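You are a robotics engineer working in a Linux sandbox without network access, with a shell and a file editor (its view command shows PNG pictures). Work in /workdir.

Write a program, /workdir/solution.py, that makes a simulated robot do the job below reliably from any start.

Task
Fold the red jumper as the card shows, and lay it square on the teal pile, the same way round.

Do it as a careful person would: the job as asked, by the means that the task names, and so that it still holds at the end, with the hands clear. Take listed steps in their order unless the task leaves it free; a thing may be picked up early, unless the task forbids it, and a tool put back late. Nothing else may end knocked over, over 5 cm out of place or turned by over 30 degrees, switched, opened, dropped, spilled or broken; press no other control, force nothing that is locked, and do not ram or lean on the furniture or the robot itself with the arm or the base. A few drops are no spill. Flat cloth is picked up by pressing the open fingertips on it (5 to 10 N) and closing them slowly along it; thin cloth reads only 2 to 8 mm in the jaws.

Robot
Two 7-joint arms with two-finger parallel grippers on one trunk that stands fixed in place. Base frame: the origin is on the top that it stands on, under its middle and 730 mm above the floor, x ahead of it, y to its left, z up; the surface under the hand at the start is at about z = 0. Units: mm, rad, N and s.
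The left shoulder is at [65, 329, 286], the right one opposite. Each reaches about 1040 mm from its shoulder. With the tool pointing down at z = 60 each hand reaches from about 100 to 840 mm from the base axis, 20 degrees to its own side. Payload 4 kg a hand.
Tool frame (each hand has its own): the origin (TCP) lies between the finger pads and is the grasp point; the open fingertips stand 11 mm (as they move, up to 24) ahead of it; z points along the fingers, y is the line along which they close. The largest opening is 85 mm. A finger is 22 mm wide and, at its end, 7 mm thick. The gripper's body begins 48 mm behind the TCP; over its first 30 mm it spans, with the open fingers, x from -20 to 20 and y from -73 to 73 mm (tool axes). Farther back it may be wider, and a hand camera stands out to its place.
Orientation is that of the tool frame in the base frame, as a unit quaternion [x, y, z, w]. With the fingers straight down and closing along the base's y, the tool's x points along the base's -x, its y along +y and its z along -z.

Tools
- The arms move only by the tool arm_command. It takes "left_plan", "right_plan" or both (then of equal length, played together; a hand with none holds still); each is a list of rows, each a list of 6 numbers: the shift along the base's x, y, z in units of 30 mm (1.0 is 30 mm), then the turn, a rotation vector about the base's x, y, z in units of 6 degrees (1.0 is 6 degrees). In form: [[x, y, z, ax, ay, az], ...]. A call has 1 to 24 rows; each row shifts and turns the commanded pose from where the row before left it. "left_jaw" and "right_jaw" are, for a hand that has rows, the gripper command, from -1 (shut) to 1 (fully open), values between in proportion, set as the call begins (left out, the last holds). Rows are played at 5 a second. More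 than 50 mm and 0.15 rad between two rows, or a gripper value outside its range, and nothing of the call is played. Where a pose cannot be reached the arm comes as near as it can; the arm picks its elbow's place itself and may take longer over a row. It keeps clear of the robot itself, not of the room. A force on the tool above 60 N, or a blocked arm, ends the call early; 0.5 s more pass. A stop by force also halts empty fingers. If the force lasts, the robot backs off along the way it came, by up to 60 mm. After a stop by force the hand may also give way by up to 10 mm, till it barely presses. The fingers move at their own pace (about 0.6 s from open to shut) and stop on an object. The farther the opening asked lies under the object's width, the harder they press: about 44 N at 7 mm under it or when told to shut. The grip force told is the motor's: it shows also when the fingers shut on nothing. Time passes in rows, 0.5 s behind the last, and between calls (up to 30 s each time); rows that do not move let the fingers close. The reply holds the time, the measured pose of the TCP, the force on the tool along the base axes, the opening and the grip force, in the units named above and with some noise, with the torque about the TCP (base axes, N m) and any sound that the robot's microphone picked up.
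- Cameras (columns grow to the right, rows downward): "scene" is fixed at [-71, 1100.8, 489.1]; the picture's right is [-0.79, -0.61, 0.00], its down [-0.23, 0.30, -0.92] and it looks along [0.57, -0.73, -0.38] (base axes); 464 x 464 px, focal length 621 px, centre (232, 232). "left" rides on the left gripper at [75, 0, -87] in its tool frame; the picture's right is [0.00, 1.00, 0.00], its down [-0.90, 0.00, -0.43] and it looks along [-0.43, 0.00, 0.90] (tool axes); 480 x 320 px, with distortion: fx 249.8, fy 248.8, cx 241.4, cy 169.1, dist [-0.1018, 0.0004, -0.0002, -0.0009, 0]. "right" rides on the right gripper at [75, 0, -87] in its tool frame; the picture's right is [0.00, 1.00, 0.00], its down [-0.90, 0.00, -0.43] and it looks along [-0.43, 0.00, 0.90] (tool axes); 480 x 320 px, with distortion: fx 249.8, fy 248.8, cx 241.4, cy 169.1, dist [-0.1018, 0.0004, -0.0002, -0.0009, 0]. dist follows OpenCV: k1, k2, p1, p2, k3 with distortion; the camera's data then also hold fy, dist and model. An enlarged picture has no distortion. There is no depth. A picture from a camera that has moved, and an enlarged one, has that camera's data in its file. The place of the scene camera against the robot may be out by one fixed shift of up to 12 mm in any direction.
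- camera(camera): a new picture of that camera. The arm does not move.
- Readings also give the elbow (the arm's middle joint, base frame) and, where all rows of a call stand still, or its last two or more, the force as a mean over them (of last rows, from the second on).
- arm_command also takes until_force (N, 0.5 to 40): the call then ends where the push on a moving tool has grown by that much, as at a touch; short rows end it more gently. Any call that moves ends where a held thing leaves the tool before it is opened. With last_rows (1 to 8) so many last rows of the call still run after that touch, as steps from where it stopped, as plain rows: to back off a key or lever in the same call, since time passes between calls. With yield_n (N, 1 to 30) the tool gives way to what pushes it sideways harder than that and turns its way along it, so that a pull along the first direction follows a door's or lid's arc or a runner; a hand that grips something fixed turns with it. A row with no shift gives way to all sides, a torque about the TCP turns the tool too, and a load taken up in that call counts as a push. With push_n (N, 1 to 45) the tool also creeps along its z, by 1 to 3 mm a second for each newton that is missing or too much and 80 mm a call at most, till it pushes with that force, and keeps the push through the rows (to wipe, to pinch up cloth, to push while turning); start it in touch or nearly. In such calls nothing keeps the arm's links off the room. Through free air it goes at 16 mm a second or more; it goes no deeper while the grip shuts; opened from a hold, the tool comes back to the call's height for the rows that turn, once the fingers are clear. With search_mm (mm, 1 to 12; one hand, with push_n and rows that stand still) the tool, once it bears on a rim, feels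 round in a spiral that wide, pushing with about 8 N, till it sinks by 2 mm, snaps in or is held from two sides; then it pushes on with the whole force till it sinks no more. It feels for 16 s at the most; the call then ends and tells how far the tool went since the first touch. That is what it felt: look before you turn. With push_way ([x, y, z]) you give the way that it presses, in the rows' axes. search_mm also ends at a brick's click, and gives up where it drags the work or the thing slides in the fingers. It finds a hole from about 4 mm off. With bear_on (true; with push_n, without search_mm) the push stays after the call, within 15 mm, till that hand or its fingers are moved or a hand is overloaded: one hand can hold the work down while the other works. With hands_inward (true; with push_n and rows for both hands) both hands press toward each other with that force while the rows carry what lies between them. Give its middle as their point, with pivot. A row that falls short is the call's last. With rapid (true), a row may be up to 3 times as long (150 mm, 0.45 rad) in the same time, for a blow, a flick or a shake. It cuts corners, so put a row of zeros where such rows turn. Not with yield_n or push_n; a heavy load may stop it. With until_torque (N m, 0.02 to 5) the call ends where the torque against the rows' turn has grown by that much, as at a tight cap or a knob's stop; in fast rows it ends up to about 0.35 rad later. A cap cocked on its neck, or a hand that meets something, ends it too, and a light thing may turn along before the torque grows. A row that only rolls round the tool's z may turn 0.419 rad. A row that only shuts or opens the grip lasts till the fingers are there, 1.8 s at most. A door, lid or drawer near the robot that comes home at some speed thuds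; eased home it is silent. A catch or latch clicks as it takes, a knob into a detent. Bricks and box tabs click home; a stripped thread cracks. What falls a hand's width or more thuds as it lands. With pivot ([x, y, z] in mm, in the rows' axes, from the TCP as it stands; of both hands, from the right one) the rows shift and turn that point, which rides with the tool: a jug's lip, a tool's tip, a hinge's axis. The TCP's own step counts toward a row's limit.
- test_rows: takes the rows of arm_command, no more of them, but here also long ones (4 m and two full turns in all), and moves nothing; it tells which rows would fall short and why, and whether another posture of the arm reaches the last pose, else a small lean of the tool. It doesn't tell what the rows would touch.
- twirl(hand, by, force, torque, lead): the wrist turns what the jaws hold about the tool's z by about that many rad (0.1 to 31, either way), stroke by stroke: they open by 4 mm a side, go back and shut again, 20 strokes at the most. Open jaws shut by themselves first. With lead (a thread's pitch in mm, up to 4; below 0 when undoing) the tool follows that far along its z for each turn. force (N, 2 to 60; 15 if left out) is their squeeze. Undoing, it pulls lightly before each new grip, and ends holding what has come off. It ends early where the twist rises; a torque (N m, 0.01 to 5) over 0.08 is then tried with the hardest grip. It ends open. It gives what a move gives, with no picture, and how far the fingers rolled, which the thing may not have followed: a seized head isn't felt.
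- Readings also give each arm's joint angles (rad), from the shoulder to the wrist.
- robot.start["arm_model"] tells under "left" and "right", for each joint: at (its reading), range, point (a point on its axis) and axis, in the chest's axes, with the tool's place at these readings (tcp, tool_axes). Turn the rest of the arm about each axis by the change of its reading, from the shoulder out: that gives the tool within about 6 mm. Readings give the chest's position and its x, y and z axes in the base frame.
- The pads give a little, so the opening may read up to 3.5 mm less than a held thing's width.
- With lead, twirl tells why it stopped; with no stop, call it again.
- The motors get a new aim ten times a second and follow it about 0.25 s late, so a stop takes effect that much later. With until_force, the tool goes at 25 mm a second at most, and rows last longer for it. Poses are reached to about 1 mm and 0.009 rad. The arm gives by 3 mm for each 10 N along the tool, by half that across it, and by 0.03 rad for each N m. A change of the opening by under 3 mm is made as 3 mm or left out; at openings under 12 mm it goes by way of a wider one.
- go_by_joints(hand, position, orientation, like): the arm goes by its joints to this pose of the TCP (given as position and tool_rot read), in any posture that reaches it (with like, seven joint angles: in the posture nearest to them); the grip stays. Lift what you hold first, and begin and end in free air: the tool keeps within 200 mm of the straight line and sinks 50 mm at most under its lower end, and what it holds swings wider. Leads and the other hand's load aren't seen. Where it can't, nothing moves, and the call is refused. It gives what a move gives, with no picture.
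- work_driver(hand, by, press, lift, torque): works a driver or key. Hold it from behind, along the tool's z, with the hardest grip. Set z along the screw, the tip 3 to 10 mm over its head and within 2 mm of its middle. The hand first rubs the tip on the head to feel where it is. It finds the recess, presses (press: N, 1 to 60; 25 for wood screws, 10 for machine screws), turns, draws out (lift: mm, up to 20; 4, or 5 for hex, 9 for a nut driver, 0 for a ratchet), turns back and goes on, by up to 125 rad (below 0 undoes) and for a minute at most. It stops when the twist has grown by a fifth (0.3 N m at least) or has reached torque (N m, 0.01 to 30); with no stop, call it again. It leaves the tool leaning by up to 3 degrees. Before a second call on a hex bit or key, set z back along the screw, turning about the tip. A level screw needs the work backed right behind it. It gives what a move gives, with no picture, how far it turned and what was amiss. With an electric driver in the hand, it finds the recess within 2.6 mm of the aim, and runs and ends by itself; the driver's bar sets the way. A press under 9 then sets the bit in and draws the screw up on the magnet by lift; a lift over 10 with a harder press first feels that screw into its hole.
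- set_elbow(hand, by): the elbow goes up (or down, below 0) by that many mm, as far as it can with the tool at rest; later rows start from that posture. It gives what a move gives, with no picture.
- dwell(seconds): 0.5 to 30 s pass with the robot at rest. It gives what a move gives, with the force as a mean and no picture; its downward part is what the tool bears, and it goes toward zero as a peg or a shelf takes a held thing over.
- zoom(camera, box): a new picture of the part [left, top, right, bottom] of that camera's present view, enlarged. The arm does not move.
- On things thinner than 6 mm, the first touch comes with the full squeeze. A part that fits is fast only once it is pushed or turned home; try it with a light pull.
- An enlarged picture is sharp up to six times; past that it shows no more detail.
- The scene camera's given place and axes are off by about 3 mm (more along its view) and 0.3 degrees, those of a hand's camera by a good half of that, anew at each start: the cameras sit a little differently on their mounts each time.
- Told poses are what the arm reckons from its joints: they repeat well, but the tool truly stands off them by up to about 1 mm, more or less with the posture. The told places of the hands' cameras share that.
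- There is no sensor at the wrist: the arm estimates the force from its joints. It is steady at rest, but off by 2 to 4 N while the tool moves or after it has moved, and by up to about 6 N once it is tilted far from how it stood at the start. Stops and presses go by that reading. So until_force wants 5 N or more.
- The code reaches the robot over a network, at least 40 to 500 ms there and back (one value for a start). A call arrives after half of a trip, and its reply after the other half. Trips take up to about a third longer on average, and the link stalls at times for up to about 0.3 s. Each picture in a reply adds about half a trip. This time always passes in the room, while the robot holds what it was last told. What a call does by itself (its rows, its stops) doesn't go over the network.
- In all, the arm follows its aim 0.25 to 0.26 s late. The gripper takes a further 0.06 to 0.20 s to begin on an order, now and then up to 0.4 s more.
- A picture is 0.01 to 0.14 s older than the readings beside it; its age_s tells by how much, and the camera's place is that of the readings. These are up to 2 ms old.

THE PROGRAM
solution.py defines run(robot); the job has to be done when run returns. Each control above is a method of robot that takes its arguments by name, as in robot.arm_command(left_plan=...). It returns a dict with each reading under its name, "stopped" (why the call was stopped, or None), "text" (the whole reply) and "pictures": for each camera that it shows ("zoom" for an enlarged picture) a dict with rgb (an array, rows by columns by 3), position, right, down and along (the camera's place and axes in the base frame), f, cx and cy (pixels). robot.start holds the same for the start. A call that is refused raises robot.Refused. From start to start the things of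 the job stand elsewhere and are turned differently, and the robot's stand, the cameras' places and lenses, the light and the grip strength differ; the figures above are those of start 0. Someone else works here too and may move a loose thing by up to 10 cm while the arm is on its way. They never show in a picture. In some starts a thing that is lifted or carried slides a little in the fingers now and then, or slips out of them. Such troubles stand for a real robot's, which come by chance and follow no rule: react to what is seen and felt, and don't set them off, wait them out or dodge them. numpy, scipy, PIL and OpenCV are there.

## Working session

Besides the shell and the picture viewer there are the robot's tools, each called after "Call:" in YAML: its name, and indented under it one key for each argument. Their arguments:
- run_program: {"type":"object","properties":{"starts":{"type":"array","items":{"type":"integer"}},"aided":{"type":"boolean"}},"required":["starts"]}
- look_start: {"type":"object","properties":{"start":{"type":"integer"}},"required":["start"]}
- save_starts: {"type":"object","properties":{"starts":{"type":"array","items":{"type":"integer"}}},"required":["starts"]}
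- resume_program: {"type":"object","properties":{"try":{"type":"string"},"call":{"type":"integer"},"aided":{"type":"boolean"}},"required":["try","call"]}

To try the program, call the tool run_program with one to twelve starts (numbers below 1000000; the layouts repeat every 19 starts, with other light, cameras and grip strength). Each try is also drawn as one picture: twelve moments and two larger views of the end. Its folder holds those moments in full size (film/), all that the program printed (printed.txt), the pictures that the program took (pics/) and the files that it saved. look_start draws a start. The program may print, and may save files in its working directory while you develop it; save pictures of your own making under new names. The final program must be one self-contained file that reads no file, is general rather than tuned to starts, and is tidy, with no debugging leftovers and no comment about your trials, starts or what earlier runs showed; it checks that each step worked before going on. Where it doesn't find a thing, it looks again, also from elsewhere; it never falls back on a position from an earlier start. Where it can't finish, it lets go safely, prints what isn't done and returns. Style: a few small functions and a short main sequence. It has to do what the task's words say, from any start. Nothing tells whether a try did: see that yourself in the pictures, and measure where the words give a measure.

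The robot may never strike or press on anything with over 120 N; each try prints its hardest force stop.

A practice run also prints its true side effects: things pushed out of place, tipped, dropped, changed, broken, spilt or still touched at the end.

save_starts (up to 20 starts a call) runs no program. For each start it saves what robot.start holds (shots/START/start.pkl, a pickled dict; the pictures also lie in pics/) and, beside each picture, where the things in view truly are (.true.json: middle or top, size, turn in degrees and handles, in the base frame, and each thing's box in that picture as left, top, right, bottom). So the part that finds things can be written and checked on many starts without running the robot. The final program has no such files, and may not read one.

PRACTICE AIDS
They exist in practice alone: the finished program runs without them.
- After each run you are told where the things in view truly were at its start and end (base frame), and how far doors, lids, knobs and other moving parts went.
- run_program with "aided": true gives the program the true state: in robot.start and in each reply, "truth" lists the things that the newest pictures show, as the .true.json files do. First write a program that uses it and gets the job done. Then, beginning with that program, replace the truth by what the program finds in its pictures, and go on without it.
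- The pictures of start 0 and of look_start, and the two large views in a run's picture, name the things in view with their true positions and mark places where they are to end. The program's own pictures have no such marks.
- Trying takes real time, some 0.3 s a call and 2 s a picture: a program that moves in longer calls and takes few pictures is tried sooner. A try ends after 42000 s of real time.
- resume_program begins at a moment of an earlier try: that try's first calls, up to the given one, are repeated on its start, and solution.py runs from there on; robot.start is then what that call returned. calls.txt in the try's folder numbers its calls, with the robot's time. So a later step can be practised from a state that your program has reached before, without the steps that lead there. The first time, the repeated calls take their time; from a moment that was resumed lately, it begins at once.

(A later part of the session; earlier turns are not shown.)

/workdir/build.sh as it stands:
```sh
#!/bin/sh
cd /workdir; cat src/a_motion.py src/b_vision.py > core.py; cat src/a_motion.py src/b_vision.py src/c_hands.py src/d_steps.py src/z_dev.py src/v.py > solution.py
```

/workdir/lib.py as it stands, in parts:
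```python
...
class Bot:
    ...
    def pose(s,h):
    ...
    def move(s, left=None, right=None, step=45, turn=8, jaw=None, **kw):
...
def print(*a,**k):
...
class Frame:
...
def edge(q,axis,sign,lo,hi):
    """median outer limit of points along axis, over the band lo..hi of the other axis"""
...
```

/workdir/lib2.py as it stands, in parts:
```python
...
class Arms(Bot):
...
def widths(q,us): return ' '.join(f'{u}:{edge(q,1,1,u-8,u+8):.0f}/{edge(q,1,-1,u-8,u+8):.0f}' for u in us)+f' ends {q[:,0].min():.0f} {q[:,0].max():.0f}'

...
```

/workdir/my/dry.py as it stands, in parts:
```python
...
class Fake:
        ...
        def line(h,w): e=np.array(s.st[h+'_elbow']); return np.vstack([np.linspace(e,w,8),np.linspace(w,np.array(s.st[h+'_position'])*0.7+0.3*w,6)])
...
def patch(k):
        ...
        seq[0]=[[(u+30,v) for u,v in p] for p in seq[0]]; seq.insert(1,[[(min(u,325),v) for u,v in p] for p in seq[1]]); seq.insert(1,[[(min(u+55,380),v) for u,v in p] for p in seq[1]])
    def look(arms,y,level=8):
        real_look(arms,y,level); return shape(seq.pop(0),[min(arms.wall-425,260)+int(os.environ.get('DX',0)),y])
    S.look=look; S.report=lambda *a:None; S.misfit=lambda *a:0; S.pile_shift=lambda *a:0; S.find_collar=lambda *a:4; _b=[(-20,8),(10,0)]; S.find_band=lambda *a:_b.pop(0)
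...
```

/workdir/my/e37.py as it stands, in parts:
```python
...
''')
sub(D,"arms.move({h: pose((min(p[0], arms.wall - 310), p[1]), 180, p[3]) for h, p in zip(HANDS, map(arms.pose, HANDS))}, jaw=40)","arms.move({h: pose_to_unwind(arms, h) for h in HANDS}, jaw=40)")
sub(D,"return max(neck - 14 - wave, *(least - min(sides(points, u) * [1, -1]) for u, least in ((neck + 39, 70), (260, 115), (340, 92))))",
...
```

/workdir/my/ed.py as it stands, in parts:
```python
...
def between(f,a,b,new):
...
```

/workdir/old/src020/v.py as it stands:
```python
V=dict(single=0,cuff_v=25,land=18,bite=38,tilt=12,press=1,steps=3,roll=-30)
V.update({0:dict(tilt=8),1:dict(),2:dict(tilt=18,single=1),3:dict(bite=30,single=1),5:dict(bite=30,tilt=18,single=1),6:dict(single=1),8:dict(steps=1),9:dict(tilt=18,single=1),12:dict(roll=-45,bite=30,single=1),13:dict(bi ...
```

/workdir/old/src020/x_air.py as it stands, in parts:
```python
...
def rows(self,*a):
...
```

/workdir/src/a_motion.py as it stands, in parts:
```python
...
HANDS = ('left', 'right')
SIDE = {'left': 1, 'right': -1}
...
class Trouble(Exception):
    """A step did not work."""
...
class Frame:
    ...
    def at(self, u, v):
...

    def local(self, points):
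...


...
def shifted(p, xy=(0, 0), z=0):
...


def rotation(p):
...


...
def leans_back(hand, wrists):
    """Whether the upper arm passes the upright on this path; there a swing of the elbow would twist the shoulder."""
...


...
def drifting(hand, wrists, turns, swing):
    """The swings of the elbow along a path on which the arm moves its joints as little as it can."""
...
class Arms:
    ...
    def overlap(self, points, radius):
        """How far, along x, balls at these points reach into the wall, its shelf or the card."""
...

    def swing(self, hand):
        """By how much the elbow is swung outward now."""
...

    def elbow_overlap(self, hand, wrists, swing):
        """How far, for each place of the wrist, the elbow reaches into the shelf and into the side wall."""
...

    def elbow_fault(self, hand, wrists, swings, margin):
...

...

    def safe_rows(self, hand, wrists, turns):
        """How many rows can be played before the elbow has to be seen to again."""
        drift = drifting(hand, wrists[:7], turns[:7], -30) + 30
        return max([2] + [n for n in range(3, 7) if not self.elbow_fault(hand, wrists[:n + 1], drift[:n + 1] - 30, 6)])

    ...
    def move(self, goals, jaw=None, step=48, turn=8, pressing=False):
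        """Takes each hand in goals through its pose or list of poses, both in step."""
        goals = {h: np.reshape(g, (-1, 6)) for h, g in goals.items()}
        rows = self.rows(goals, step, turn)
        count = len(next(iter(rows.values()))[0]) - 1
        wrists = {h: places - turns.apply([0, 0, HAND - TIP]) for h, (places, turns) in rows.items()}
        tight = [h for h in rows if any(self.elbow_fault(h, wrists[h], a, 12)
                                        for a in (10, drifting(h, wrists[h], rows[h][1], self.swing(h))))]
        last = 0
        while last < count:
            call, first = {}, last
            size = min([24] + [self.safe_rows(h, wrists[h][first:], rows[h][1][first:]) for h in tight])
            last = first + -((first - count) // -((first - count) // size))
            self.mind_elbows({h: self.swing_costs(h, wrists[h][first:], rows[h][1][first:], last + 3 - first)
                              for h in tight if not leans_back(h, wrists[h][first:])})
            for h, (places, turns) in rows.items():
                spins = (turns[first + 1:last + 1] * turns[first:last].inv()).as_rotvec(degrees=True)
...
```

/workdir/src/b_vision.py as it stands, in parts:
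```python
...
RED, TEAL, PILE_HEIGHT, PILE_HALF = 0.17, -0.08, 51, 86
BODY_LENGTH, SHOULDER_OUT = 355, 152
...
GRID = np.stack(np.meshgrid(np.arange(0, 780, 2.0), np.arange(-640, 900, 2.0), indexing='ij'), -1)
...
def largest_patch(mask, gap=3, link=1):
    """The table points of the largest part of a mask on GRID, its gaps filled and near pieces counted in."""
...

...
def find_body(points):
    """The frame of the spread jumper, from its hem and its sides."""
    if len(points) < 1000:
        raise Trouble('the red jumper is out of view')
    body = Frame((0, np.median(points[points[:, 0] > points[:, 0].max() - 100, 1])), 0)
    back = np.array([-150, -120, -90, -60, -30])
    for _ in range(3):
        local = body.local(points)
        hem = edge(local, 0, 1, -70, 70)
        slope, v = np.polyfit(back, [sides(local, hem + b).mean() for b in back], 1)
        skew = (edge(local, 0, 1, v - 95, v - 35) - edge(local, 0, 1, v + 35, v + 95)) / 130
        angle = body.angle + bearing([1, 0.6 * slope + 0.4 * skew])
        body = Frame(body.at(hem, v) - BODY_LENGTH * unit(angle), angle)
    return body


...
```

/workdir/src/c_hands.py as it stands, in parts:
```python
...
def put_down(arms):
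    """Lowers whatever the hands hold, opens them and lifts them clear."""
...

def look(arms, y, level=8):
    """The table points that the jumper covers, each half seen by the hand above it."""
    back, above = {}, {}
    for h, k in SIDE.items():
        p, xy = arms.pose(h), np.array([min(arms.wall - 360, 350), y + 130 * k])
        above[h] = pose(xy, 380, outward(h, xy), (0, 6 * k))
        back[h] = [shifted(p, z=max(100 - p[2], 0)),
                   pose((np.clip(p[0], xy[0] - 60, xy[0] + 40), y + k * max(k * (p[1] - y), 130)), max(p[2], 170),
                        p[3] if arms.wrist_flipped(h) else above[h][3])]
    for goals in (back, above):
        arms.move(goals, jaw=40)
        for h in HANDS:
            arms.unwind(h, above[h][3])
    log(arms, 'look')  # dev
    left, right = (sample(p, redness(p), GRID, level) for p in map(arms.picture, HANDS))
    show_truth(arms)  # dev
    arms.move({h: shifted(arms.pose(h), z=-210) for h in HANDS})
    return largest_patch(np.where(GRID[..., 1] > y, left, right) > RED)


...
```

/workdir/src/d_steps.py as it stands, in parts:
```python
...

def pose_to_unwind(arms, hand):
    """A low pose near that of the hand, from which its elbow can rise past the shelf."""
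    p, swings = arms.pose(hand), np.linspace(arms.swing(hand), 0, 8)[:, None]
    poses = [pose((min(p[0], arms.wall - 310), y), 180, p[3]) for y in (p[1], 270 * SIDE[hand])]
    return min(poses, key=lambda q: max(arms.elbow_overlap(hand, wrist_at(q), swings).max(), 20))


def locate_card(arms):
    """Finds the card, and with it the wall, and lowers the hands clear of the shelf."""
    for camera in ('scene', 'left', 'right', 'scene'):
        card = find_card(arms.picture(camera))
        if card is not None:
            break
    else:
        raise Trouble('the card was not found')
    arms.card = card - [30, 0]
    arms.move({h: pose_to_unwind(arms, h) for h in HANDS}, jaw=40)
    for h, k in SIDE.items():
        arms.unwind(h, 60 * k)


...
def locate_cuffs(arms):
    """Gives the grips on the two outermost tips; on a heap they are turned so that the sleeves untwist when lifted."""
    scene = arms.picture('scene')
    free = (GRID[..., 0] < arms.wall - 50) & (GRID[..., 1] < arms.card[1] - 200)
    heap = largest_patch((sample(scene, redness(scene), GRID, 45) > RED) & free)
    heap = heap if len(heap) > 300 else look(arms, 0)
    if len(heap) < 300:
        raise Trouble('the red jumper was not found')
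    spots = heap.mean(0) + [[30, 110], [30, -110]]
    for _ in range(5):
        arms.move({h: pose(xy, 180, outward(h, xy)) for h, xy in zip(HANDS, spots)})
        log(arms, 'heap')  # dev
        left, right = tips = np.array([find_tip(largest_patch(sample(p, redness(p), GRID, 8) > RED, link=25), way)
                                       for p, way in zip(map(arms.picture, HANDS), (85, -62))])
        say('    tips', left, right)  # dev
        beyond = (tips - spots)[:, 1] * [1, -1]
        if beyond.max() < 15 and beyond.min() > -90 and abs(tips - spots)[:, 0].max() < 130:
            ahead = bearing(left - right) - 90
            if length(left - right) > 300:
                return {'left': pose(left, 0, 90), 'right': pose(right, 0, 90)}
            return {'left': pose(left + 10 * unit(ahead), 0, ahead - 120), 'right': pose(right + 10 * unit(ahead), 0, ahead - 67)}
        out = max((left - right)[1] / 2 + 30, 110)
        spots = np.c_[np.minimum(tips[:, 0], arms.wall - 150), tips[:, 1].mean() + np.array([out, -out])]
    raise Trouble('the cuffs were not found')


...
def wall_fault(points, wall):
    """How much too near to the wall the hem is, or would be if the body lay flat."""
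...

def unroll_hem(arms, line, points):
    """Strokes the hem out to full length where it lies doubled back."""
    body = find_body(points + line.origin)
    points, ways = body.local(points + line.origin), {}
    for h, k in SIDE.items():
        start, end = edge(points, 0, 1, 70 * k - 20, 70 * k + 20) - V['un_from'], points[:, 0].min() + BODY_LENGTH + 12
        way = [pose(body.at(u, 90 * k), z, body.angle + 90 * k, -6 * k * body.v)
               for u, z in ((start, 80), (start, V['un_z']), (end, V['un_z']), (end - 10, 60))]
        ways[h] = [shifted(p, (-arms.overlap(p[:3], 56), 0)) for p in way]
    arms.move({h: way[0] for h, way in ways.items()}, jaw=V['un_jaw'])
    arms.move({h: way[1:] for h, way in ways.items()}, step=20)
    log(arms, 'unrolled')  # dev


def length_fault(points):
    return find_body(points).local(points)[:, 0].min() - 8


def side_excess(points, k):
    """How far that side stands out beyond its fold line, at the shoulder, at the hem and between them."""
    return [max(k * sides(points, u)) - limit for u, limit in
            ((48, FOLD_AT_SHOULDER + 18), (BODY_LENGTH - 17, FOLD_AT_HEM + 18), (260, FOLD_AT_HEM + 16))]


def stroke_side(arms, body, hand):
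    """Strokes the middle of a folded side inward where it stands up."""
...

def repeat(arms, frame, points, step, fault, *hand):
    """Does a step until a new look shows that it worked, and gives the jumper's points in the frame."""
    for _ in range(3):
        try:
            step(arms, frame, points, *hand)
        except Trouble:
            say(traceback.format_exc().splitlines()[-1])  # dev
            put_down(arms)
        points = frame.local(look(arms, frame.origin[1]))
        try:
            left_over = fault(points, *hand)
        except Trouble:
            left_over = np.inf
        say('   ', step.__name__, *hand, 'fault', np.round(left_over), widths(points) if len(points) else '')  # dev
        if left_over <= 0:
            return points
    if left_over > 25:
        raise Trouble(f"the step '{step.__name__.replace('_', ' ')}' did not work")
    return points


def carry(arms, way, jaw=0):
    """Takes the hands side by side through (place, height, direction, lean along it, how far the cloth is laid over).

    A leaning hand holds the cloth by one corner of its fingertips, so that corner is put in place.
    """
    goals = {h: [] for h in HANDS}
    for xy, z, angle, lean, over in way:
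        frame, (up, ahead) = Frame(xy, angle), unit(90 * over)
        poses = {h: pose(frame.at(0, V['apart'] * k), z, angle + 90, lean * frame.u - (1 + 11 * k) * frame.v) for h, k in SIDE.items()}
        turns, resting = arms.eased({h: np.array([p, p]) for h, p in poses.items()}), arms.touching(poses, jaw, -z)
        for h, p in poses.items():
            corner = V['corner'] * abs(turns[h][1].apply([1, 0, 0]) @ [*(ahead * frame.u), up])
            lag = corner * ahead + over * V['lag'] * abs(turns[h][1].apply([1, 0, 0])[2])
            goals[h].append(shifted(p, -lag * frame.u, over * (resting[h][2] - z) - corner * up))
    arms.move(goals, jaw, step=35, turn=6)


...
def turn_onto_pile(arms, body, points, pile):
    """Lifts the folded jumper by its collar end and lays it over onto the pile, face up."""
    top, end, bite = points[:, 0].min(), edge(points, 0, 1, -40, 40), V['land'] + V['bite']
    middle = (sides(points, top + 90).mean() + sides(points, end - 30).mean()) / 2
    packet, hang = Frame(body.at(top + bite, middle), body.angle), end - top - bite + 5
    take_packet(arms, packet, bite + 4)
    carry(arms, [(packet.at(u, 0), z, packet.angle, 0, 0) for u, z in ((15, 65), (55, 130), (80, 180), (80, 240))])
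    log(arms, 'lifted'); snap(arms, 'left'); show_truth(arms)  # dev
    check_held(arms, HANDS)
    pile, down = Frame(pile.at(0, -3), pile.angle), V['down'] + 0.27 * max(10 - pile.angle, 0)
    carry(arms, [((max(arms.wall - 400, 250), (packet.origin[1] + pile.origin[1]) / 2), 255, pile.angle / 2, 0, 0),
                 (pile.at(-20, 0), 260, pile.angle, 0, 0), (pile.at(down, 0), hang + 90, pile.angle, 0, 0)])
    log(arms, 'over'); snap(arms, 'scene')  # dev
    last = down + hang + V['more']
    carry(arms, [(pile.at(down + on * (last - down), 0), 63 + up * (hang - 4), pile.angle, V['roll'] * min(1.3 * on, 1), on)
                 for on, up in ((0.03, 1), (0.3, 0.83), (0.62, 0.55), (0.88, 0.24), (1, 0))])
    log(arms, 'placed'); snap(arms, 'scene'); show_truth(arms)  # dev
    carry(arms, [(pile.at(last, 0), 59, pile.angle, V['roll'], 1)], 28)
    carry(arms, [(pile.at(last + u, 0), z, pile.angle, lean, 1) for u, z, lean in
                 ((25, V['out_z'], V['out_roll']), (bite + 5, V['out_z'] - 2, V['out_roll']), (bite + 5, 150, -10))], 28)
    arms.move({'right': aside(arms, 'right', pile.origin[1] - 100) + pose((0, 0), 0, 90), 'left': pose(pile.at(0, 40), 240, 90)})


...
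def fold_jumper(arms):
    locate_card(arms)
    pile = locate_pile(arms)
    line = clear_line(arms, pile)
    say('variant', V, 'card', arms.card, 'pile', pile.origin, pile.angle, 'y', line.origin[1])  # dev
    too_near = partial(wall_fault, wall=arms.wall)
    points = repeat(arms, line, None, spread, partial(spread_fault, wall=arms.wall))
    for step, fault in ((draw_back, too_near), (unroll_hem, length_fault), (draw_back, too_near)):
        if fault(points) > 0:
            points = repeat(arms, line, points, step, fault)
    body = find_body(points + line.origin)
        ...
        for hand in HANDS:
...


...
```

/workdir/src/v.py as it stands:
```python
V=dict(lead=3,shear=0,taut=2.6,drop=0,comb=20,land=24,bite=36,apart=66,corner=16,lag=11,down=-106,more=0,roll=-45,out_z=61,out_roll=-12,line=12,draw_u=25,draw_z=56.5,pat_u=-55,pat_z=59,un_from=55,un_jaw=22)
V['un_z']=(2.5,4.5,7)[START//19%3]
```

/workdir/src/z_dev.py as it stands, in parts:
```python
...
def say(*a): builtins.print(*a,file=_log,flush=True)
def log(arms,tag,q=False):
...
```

```bash
cd /workdir && cat runs/038_start1147/log.txt | grep -v "\^\^\|truth\|Traceback\|variant" | sed -e 's/real=[0-9]* //' | cut -c1-480 | sed -n '/t=187.9/,$p' | head -32; for s in 995 1166 1185 1204 1223 1242 1261 1280 1299 1318; do grep -E "^\[(flipped|drawn)|hem \[" runs/038_start$s/log.txt | sed -e 's/real=[0-9]* //' | cut -c1-130 | tr '\n' ' ' | cut -c1-300; echo; done
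```

```text
[shut] t=187.9 l:[145, 153, 4, 74, 9, 13] F[2, -1, 4] w1.6 sw-8 r:[167, -41, 3, 90, 1, 7] F[2, -1, 8] w2.9 sw4
    elbow left -2 -> -12 [299. 171. 478.] cost 3 gap 202
    elbow got -4
    elbow right 18 -> -30 [299. -31. 478.] cost 3 gap 202
    elbow right -35 -> -30 [516. -27. 382.] cost 3 gap 140
    elbow left -1 -> -42 [220. 135. 255.] cost 3 gap 140
   REFUSED go_by_joints it found no way there; nothing moved
    elbow got 16
   TROUBLE arm_command stopped in row 6 (left hand): the force on the tool passed its limit at 71 N (the readings are from after the stop); the commanded pose is now the measured one [] [([463.0, 174.2, 54.9], [0.949, 1.538, -0.068, 2.45, -1.094, -1.96, -2.236], [309.1, -8.9, 300.0]), ([489.7, -26.1, 54.1], [0.984, 0.951, 0.759, 1.447, -0.714, 1.14, 1.511], [257.2, -45.9, 527.2])]
  File "solution.py", line 1069, in run
    fold_jumper(arms)
  File "solution.py", line 1042, in fold_jumper
    points = repeat(arms, line, None, spread, partial(spread_fault, wall=arms.wall))
  File "solution.py", line 921, in repeat
    step(arms, frame, points, *hand)
  File "solution.py", line 780, in spread
    turn_hem_out(arms, line, line.local(look(arms, line.origin[1])))
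  File "solution.py", line 770, in turn_hem_out
    draw((x + 0.3 * radius, y, 0.5 * radius, 0), (crease, straight, 0.95 * radius, 0),
         (crease + 0.7 * radius, straight, 0.65 * radius, 0), (end, straight, 8, -10))
  File "solution.py", line 769, in draw
    arms.move({h: [pose((x, y + half * k), z, 90 * SIDE[outer], (lean, 0)) for x, y, z, lean in way] for h, k in SIDE.items()})
  File "solution.py", line 346, in move
    raise Knock('a hand met something hard')
<run_path>.Knock: a hand met something hard

[drawn] t=80.3 l:[332, 337, 12, 70, 0, 8] F[-1, -3, 1] w2.9 sw-20 r:[346, -287, 12, 110, 0, 0] F[0, 1, 2] w3.9 sw-24     hem [161.3  92. ] [ 171.3 -106. ] 338.7 [flipped] t=143.6 l:[500, 105, 9, -90, 5, 0] F[-1, -1, 2] w2.3 sw-30 r:[502, -100, 8, -90, 5, 0] F[-1, 3, 0] w2.9 sw-30 

[drawn] t=93.4 l:[333, 337, 12, 70, 1, 8] F[-1, 0, 3] w2.9 sw-19 r:[346, -287, 12, 110, 0, 0] F[1, 2, 2] w4.4 sw-29     hem [159.3  94. ] [ 165.3 -110. ] 336.7 [flipped] t=162.1 l:[501, 103, 8, -90, 5, 0] F[0, 0, 0] w2.9 sw-27 r:[501, -108, 7, -90, 6, 0] F[2, 1, 1] w3.2 sw-33 

[drawn] t=92.4 l:[333, 337, 12, 70, 0, 8] F[-2, 0, -2] w2.0 sw-18 r:[348, -333, 11, 110, 3, -7] F[1, 1, -1] w4.0 sw-16     hem [171.3  82. ] [ 149.3 -124. ] 302.7 [flipped] t=158.5 l:[492, 68, 8, -90, -1, 0] F[0, -2, 1] w1.6 sw-27 r:[492, -146, 9, -90, 8, 0] F[0, 1, 0] w2.8 sw-34 

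[drawn] t=81.4 l:[333, 337, 12, 70, 0, 8] F[0, -1, 3] w3.1 sw-19 r:[347, -287, 12, 110, 0, 0] F[-1, 2, 0] w3.8 sw-24     hem [169.3  96. ] [161.3 -92. ] 336.7 [flipped] t=145.0 l:[501, 92, 7, -90, 4, 0] F[-1, 0, 0] w3.1 sw-29 r:[501, -102, 9, -90, 5, 0] F[-1, 0, -1] w2.4 sw-31 

[drawn] t=96.2 l:[333, 338, 12, 70, 1, 8] F[0, -1, 0] w3.1 sw65 r:[346, -285, 12, 110, 0, 0] F[-2, 2, 4] w4.3 sw-26     hem [159.3  92. ] [ 159.3 -108. ] 334.7 [flipped] t=158.9 l:[502, 95, 9, -90, 5, 0] F[-1, 0, 1] w2.4 sw-23 r:[502, -111, 9, -90, 6, 0] F[0, 1, 1] w2.9 sw-35 

[drawn] t=89.8 l:[336, 337, 12, 70, 1, 6] F[0, -2, 3] w2.8 sw-14 r:[347, -287, 12, 110, 0, 0] F[-1, -2, 2] w4.9 sw-20     hem [145.3  46. ] [ 155.3 -142. ] 308.7 [flipped] t=156.4 l:[499, 58, 8, -90, -3, 0] F[0, 2, 3] w3.1 sw-26 r:[499, -136, 9, -90, 7, 0] F[-1, 0, -1] w2.4 sw-36 

[drawn] t=86.0 l:[333, 338, 12, 70, 1, 8] F[0, -2, 1] w3.1 sw-18 r:[347, -302, 13, 110, 1, -2] F[0, 2, 1] w4.4 sw-25     hem [153.3 106. ] [157.3 -84. ] 316.7 [flipped] t=150.9 l:[501, 113, 8, 90, 6, 0] F[0, -1, 1] w2.3 sw-28 r:[502, -83, 8, 89, 3, 0] F[0, 2, 0] w3.6 sw-32 

[drawn] t=89.3 l:[336, 337, 12, 70, 1, 6] F[2, -1, 0] w2.8 sw-14 r:[347, -332, 12, 110, 2, -5] F[1, 1, 1] w4.4 sw-15     hem [155.3  66. ] [ 147.3 -128. ] 304.7 [flipped] t=161.5 l:[494, 63, 8, -90, -3, 0] F[-1, -3, -1] w3.9 sw-27 r:[495, -138, 8, -90, 6, 0] F[0, 0, 1] w3.7 sw-35 

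[drawn] t=90.6 l:[333, 337, 12, 70, 1, 8] F[-1, -2, 2] w2.9 sw-19 r:[347, -287, 13, 110, 0, 0] F[0, 2, 2] w4.3 sw-26     hem [167.3  88. ] [ 161.3 -110. ] 340.7 [flipped] t=156.8 l:[501, 86, 9, -90, 3, 0] F[0, -1, 0] w2.3 sw-23 r:[501, -118, 8, -90, 6, -1] F[-2, 0, 3] w2.0 sw-36 

[drawn] t=95.8 l:[337, 336, 12, 70, 1, 6] F[0, -1, 0] w2.9 sw-15 r:[347, -302, 13, 110, 1, -1] F[-3, 0, 2] w4.4 sw-23     hem [153.3  38. ] [ 155.3 -140. ] 318.7 [flipped] t=175.2 l:[506, 43, 8, -90, -4, 0] F[-1, 0, 0] w2.9 sw-25 r:[505, -142, 9, -90, 8, 0] F[-3, -1, 2] w3.3 sw-35 
```

```bash
cd /workdir && cat > my/e39.py <<'E'
import sys; sys.path.insert(0,'my'); from ed import *
between(D,"def pose_to_unwind(","def locate_card(arms):","")
sub(D,"arms.move({h: pose_to_unwind(arms, h) for h in HANDS}, jaw=40)","arms.move({h: pose((min(p[0], arms.wall - 310), p[1]), 180, p[3]) for h, p in zip(HANDS, map(arms.pose, HANDS))}, jaw=40)")
sub(D,"""    if len(heap) < 300:
        raise Trouble('the red jumper was not found')
""","")
sub(B,"""    if len(points) < 1000:
        raise Trouble('the red jumper is out of view')
""","")
sub(C,"def look(arms, y, level=8):","def look(arms, y):")
sub(C,"GRID, level)","GRID, 8)")
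sub(C,"""    return largest_patch(np.where(GRID[..., 1] > y, left, right) > RED)
""","""    points = largest_patch(np.where(GRID[..., 1] > y, left, right) > RED)
    if len(points) < 300:
        raise Trouble('the red jumper was not found')
    return points
""")
between(D,"def unroll_hem(","def side_excess(",'''def unroll_hem(arms, line, points):
    """Strokes the hem out to full length where it lies doubled back."""
    body = find_body(points + line.origin)
    points, ways = body.local(points + line.origin), {}
    missing = points[:, 0].min()
    for h, k in SIDE.items():
        start, end = edge(points, 0, 1, 70 * k - 20, 70 * k + 20) - missing - 32, BODY_LENGTH + missing + 12
        way = [pose(body.at(u, 90 * k), z, body.angle + 90 * k, -6 * k * body.v)
               for u, z in ((start, 80), (start, V['un_z']), (end, V['un_z']), (end - 10, 60))]
        ways[h] = [shifted(p, (-arms.overlap(p[:3], 56), 0)) for p in way]
    arms.move({h: way[0] for h, way in ways.items()}, jaw=22)
    arms.move({h: way[1:] for h, way in ways.items()}, step=20)
    log(arms, 'unrolled')  # dev


def smooth(arms, line, points):
    step = draw_back if wall_fault(points, arms.wall) > 0 else unroll_hem
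    step(arms, line, points)


def smooth_fault(points, wall):
    return max(wall_fault(points, wall), find_body(points).local(points)[:, 0].min() - 8)


''')
between(D,"def repeat(","def carry(",'''def repeat(arms, frame, points, step, fault, *hand, tries=3):
    """Does a step until a new look shows that it worked, and gives the jumper's points in the frame."""
    for _ in range(tries):
        try:
            step(arms, frame, points, *hand)
        except Trouble:
            say(traceback.format_exc().splitlines()[-1])  # dev
            put_down(arms)
        points = frame.local(look(arms, frame.origin[1]))
        try:
            left_over = fault(points, *hand)
        except Trouble:
            left_over = np.inf
        say('   ', step.__name__, *hand, 'fault', np.round(left_over), widths(points) if len(points) else '')  # dev
        if left_over <= 0:
            return points
    if left_over > 25:
        raise Trouble(f"the step '{step.__name__.replace('_', ' ')}' did not work")
    return points


''')
between(D,"    too_near = partial(","    body = find_body(points + line.origin)\n    points = body.local(points + line.origin)\n    say(",
'''    points = repeat(arms, line, None, spread, partial(spread_fault, wall=arms.wall))
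    if smooth_fault(points, arms.wall) > 0:
        points = repeat(arms, line, points, smooth, partial(smooth_fault, wall=arms.wall), tries=7)
''')
sub(A,"""        tight = [h for h in rows if any(self.elbow_fault(h, wrists[h], a, 12)
                                        for a in (10, drifting(h, wrists[h], rows[h][1], self.swing(h))))]
""","""        tight = [h for h in rows if self.is_tight(h, wrists[h], rows[h][1])]
""")
sub(A,"""    def safe_rows(self""",'''    def is_tight(self, hand, wrists, turns):
        """Whether the elbow may meet something on this path; past the upright, its drift is hard to foresee."""
        swings = [10, drifting(hand, wrists, turns, self.swing(hand))] + [-30] * bool(leans_back(hand, wrists))
        if any(self.elbow_fault(hand, wrists, swing, 12) for swing in swings[2:]) and not any(self.elbow_fault(hand, wrists, swing, 12) for swing in swings[:2]): say('    newly tight', hand, wrists[0].round(), wrists[-1].round())  # dev
        return any(self.elbow_fault(hand, wrists, swing, 12) for swing in swings)

    def safe_rows(self''')
E
python3 my/e39.py; sed -i "s/V\['un_z'\]=.*/V['un_z']=(7,9)[START\/\/19%2]/" src/v.py; sed -i 's/def look(arms,y,level=8):/def look(arms,y):/; s/real_look(arms,y,level)/real_look(arms,y)/' my/dry.py;  sed -i 's/def look(arms,y,level=8):/def look(arms,y):/; s/_look(arms,y,level)/_look(arms,y)/' src/x_air.py; ./build.sh; nproc; for k in 0 1 2 5 7 9 10 12 13 14 17 18; do (Q=1 START=0 python3 my/dry.py $k > /tmp/dry$k.txt 2>&1 &) ; done; sleep 150; grep -E "=====|newly|rows|Error|Trouble" /tmp/dry*.txt | cut -c1-150
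```

```text
2
/tmp/dry0.txt:===== 0
/tmp/dry1.txt:===== 1
/tmp/dry10.txt:===== 10
/tmp/dry10.txt:    newly tight left [411. 331. 333.] [323. 356. 534.]
/tmp/dry10.txt:    newly tight left [325. 382. 593.] [358. 386. 346.]
/tmp/dry12.txt:===== 12
/tmp/dry13.txt:===== 13
/tmp/dry14.txt:===== 14
/tmp/dry17.txt:===== 17
/tmp/dry18.txt:===== 18
/tmp/dry2.txt:===== 2
/tmp/dry5.txt:===== 5
/tmp/dry7.txt:===== 7
/tmp/dry7.txt:    newly tight left [276. 125. 562.] [ 65. 610. 545.]
/tmp/dry9.txt:===== 9
```

```bash
cd /workdir && while pgrep -f my/dry.py >/dev/null; do sleep 3; [ $((++n)) -gt 60 ] && break; done; grep -E "newly|rows|Error|Trouble" /tmp/dry*.txt | cut -c1-150; sed -n '/fold_hem/,$p' /tmp/dry7.txt | cut -c1-170
```

```text
/tmp/dry0.txt:rows 723
/tmp/dry1.txt:rows 713
/tmp/dry10.txt:    newly tight left [411. 331. 333.] [323. 356. 534.]
/tmp/dry10.txt:    newly tight left [325. 382. 593.] [358. 386. 346.]
/tmp/dry10.txt:    newly tight left [325. 175. 562.] [221. 808. 545.]
/tmp/dry10.txt:    newly tight left [153. 528. 607.] [291. 605. 396.]
/tmp/dry10.txt:    newly tight left [333. 578. 460.] [153. 528. 607.]
/tmp/dry10.txt:    newly tight left [153. 528. 607.] [264. 628. 377.]
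/tmp/dry10.txt:    newly tight left [295. 601. 460.] [153. 528. 607.]
/tmp/dry10.txt:    newly tight left [153. 528. 607.] [237. 697. 460.]
/tmp/dry10.txt:    newly tight left [185. 617. 460.] [153. 528. 607.]
/tmp/dry10.txt:rows 762
/tmp/dry12.txt:rows 750
/tmp/dry13.txt:rows 727
/tmp/dry14.txt:rows 756
/tmp/dry17.txt:rows 751
/tmp/dry18.txt:    newly tight left [200. 541. 543.] [515. 495. 335.]
/tmp/dry18.txt:rows 729
/tmp/dry2.txt:rows 750
/tmp/dry5.txt:    newly tight left [181. 434. 544.] [451. 556. 320.]
/tmp/dry5.txt:rows 723
/tmp/dry7.txt:    newly tight left [276. 125. 562.] [ 65. 610. 545.]
/tmp/dry7.txt:    newly tight left [304. 640. 477.] [181. 528. 574.]
/tmp/dry7.txt:    newly tight left [111. 373. 607.] [260. 500. 396.]
/tmp/dry7.txt:    newly tight left [310. 506. 460.] [111. 373. 607.]
/tmp/dry7.txt:    newly tight left [111. 373. 607.] [247. 506. 373.]
/tmp/dry7.txt:    newly tight left [266. 500. 460.] [111. 373. 607.]
/tmp/dry7.txt:    newly tight left [111. 373. 607.] [160. 536. 460.]
/tmp/dry7.txt:rows 747
/tmp/dry9.txt:rows 726
    fold_hem fault -39.0 30:89/-89 55:89/-89 100:89/-89 160:89/-89 ends -2 184
    elbow left -1 -> -12 [155.  55. 378.] cost 1 gap 264
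    elbow left -9 -> -24 [187.  55. 331.] cost 1 gap 251
    elbow right -4 -> -21 [185. -89. 331.] cost 1 gap 153
    newly tight left [276. 125. 562.] [ 65. 610. 545.]
    newly tight left [304. 640. 477.] [181. 528. 574.]
   KIN left [216. 436. 322.] [111. 373. 607.] 328 [-1.32 -0.66 -0.16  2.26 -0.36  1.21 -0.32] gap 125 []
    newly tight left [111. 373. 607.] [260. 500. 396.]
    newly tight left [310. 506. 460.] [111. 373. 607.]
   KIN left [226. 447. 294.] [143. 395. 588.] 320 [-1.63 -0.6  -0.37  2.29 -0.46  1.21  0.08] gap 128 []
    band -20 8 moved 0 collar 4
    newly tight left [111. 373. 607.] [247. 506. 373.]
    newly tight left [266. 500. 460.] [111. 373. 607.]
   KIN left [217. 441. 308.] [123. 383. 598.] 322 [-1.54 -0.64 -0.26  2.28 -0.43  1.24 -0.05] gap 116 []
    band 10 0 moved 0 collar 4
    newly tight left [111. 373. 607.] [160. 536. 460.]
rows 747
```

```bash
cd /workdir && cat > my/t2.py <<'E'
import sys,os; sys.path.insert(0,'/workdir'); sys.path.insert(0,'/workdir/my')
os.environ['Q']='1'
import numpy as np, solution as S, dry
k=int(sys.argv[1]); L=dry.LAY[k]; f=dry.Fake(k); a=S.Arms(f); a.card=np.array([L[0]-88.,L[1]]); pile=S.Frame(L[2:4],L[4]+90)
hang=135; down=-106+0.27*max(10-pile.angle,0); last=down+hang
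for h,kk in S.SIDE.items():
    p=S.pose(pile.at(down,66*kk),hang+90,pile.angle+90,-(1+11*kk)*pile.v if kk>0 else (-48,18)); R=S.rotation(p)
    f.st[h+'_position']=(p[:3]-R.apply([0,0,24])).tolist(); f.st[h+'_tool_rot']=R.as_quat().tolist(); f.sw[h]=3; f.said=1e9; f.fix(h); a.heading[h]=p[3]
a.state=f.out()
def move(goals,jaw,step,turn):
    rows=a.rows({h:np.array(g) for h,g in goals.items()},step,turn); pl,tu=rows['left']; w=pl-tu.apply([0,0,310]); d=S.drifting('left',w,tu,3)
    for i in range(len(w)): print(i,pl[i].round(),w[i].round(),round(d[i,0]),[round(a.elbow_overlap('left',w[i:i+1],s)[0,0]) for s in (0,-10,-20,-30,-40)])
a.move=move
S.carry(a,[(pile.at(down + on * (last - down), 0), 63 + up * (hang - 4), pile.angle, -45 * min(1.3 * on, 1), on) for on, up in ((0.03, 1), (0.3, 0.83), (0.62, 0.55), (0.88, 0.24), (1, 0))])
E
python3 my/t2.py 7; python3 my/t2.py 10 | cut -c1-90; grep -h -A1 "^\[over" runs/03[1456]_start*/log.txt | grep -E "over|placed" | awk '{for(i=1;i<=NF;i++) if($i ~ /^sw/){printf "%s%s%s %s; ", $1,$4,$5,$i; break}}' | fold -w 200
```

```text
0 [ 73. 549. 248.] [ 65. 613. 552.] 3 [0, 0, 0, 0, 5]
1 [ 75. 549. 232.] [ 72. 613. 535.] 6 [0, 0, 0, 0, 9]
2 [ 77. 549. 214.] [ 79. 614. 517.] 8 [0, 0, 0, 0, 13]
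3 [ 87. 550. 209.] [107. 618. 511.] 11 [0, 0, 0, 0, 22]
4 [ 97. 552. 204.] [138. 621. 504.] 13 [0, 0, 0, 0, 30]
5 [107. 553. 199.] [170. 625. 494.] 16 [0, 0, 0, 0, 39]
6 [118. 554. 193.] [203. 628. 481.] 19 [0, 0, 0, 5, 49]
7 [133. 556. 182.] [245. 633. 460.] 23 [0, 0, 0, 24, 63]
8 [146. 558. 170.] [260. 642. 446.] 25 [0, 0, 0, 34, 72]
9 [159. 561. 158.] [248. 655. 439.] 26 [0, 0, 0, 35, 72]
10 [168. 562. 146.] [237. 663. 431.] 27 [0, 0, 0, 36, 73]
11 [178. 564. 133.] [226. 671. 420.] 28 [0, 0, 0, 36, 72]
12 [187. 566. 120.] [214. 679. 407.] 29 [0, 0, 0, 36, 69]
13 [194. 567. 105.] [203. 681. 393.] 30 [0, 0, 0, 37, 65]
14 [200. 568.  90.] [193. 682. 378.] 31 [0, 0, 0, 37, 59]
0 [188. 757. 248.] [223. 811. 552.] 3 [0, 0, 0, 0, 0]
1 [188. 757. 248.] [223. 811. 551.] 3 [0, 0, 0, 0, 0]
2 [188. 757. 248.] [223. 811. 551.] 3 [0, 0, 0, 0, 0]
3 [188. 757. 248.] [223. 811. 551.] 3 [0, 0, 0, 0, 0]
4 [188. 757. 248.] [223. 811. 551.] 3 [0, 0, 0, 0, 0]
5 [188. 757. 247.] [223. 811. 551.] 3 [0, 0, 0, 0, 0]
6 [188. 757. 247.] [223. 811. 550.] 3 [0, 0, 0, 0, 0]
7 [188. 757. 246.] [223. 811. 549.] 3 [0, 0, 0, 0, 0]
8 [189. 756. 239.] [226. 809. 542.] 3 [0, 0, 0, 0, 0]
9 [190. 756. 230.] [229. 807. 533.] 3 [0, 0, 0, 0, 0]
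10 [190. 755. 222.] [232. 805. 525.] 3 [0, 0, 0, 0, 0]
11 [191. 754. 214.] [234. 803. 517.] 3 [0, 0, 0, 0, 0]
12 [203. 747. 207.] [269. 780. 508.] 2 [0, 0, 0, 0, 5]
13 [214. 740. 200.] [304. 757. 496.] 2 [0, 0, 0, 0, 18]
14 [226. 732. 193.] [338. 735. 481.] 1 [0, 0, 0, 1, 29]
15 [238. 724. 183.] [372. 712. 462.] 0 [0, 0, 0, 14, 37]
16 [251. 715. 171.] [400. 685. 441.] 0 [0, 0, 0, 24, 39]
17 [264. 704. 158.] [404. 650. 430.] 0 [0, 0, 0, 25, 41]
18 [279. 692. 137.] [400. 619. 413.] 0 [0, 0, 0, 25, 42]
19 [291. 682. 119.] [393. 591. 397.] -1 [0, 0, 0, 26, 43]
20 [296. 678. 103.] [379. 585. 387.] -1 [0, 0, 0, 26, 43]
21 [300. 674.  89.] [364. 579. 377.] -1 [0, 0, 0, 26, 42]
[over]l:[164,643, sw-6; [placed]l:[292,681, sw-18; [over]l:[206,634, sw-1; [placed]l:[308,712, sw-5; [over]l:[158,368, sw22; [placed]l:[282,410, sw-18; [over]l:[208,724, sw10; [placed]l:[337,745, sw7;
 [over]l:[166,755, sw-4; [placed]l:[280,688, sw-7; [over]l:[213,757, sw12; [placed]l:[325,689, sw7; [over]l:[251,791, sw16; [placed]l:[367,738, sw8; [over]l:[169,760, sw1; [placed]l:[278,692, sw-3; [o
ver]l:[219,708, sw13; [placed]l:[348,708, sw13; [over]l:[218,752, sw4; [placed]l:[328,684, sw-2; [over]l:[205,522, sw-4; [over]l:[201,286, sw8; [placed]l:[320,339, sw-13; [over]l:[230,459, sw2; [place
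d]l:[356,453, sw-8; [over]l:[242,494, sw0; [placed]l:[364,451, sw0; [over]l:[187,474, sw3; [placed]l:[315,459, sw-8; [over]l:[236,518, sw0; [placed]l:[363,493, sw-3; [over]l:[260,556, sw-1; [placed]l:
[384,514, sw-4; [over]l:[196,486, sw1; [placed]l:[323,440, sw-9; [over]l:[227,748, sw18; [placed]l:[337,680, sw13; [over]l:[211,511, sw1; [placed]l:[343,516, sw0; [over]l:[211,521, sw-4; [placed]l:[33
1,467, sw-18; [over]l:[232,458, sw1; [placed]l:[357,454, sw-7; [over]l:[218,510, sw0; [placed]l:[344,513, sw-5; [over]l:[190,478, sw2; [placed]l:[321,462, sw-6; [over]l:[167,645, sw-5; [placed]l:[284,
678, sw-15; [over]l:[207,290, sw10; [placed]l:[325,341, sw-14; [over]l:[181,753, sw-7; [placed]l:[295,683, sw-10; [over]l:[220,709, sw8; [placed]l:[345,709, sw6; [over]l:[75,541, sw-3; [over]l:[73,537
, sw1; [placed]l:[200,557, sw-20; [over]l:[72,543, sw1; [placed]l:[209,561, sw-19; [over]l:[213,724, sw9; [placed]l:[346,747, sw5; [over]l:[183,755, sw-6; [placed]l:[298,683, sw-9; [over]l:[231,747, s
w10; [placed]l:[343,676, sw6; [over]l:[179,752, sw-9; [placed]l:[285,686, sw-11; 
```

```bash
cd /workdir && cat > my/e39b.py <<'E'
import sys; sys.path.insert(0,'my'); from ed import *
sub(A,'''past the upright, its drift is hard to foresee."""
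        swings = [10, drifting(hand, wrists, turns, self.swing(hand))] + [-30] * bool(leans_back(hand, wrists))
''','''from an upright upper arm, it can drift either way."""
        upright = abs(self.state[hand + '_joint angles'][1]) < 0.2
        swings = [10, drifting(hand, wrists, turns, self.swing(hand))] + ([-20] if upright else [])
''')
sub(D,"log(arms, 'over'); snap","log(arms, 'over', True); snap")
E
python3 my/e39b.py; ./build.sh; for k in 7 10; do (Q=1 START=0 python3 my/dry.py $k > /tmp/dry$k.txt 2>&1 &) ; done; sleep 5; while pgrep -f my/dry.py >/dev/null; do sleep 3; [ $((++n)) -gt 25 ] && break; done; grep -E "newly|rows|Error|Trouble" /tmp/dry7.txt /tmp/dry10.txt | cut -c1-150;  Q=1 WAVE=1 DX=-8 START=0 python3 my/dry.py 7 2>&1 | grep -E "fault|rows|Err"| cut -c1-150
```

```text
/tmp/dry7.txt:    newly tight left [ 65. 610. 545.] [192. 679. 378.]
/tmp/dry7.txt:    newly tight left [160. 536. 460.] [200. 541. 384.]
/tmp/dry7.txt:    newly tight left [245. 450. 443.] [293. 456. 353.]
/tmp/dry7.txt:rows 747
/tmp/dry10.txt:    newly tight left [325. 382. 593.] [358. 386. 346.]
/tmp/dry10.txt:rows 762
    spread fault -24.0 220:59/-57 280:193/-193 340:311/-311 ends 216 540
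    smooth fault 20.0 160:52/-52 220:183/-181 280:303/-301 340:331/-332 ends 160 486
    smooth fault -10.0 160:52/-52 220:183/-181 280:303/-301 340:331/-332 ends 160 516
    fold_side left fault -5.0 30:87/-121 55:87/-177 100:245/-265 160:211/-336 220:87/-143 280:87/-137 340:87/-133 ends -2 354
    fold_side right fault -5.0 30:87/-87 55:87/-87 100:245/-245 160:211/-209 220:87/-87 280:87/-87 340:87/-87 ends -2 354
    lay_sleeve left fault -39.0 30:87/-87 55:87/-87 100:87/-245 160:87/-209 220:87/-87 280:87/-87 340:87/-87 ends -2 354
    lay_sleeve right fault -39.0 30:87/-87 55:87/-87 100:87/-87 160:87/-87 220:87/-87 280:87/-87 340:87/-87 ends -2 354
    fold_hem fault -39.0 30:89/-89 55:89/-89 100:89/-89 160:89/-89 ends -2 184
rows 811
```

```bash
cd /workdir && mkdir -p old/src039 && cp src/* old/src039/
```

```text
(no output)
```

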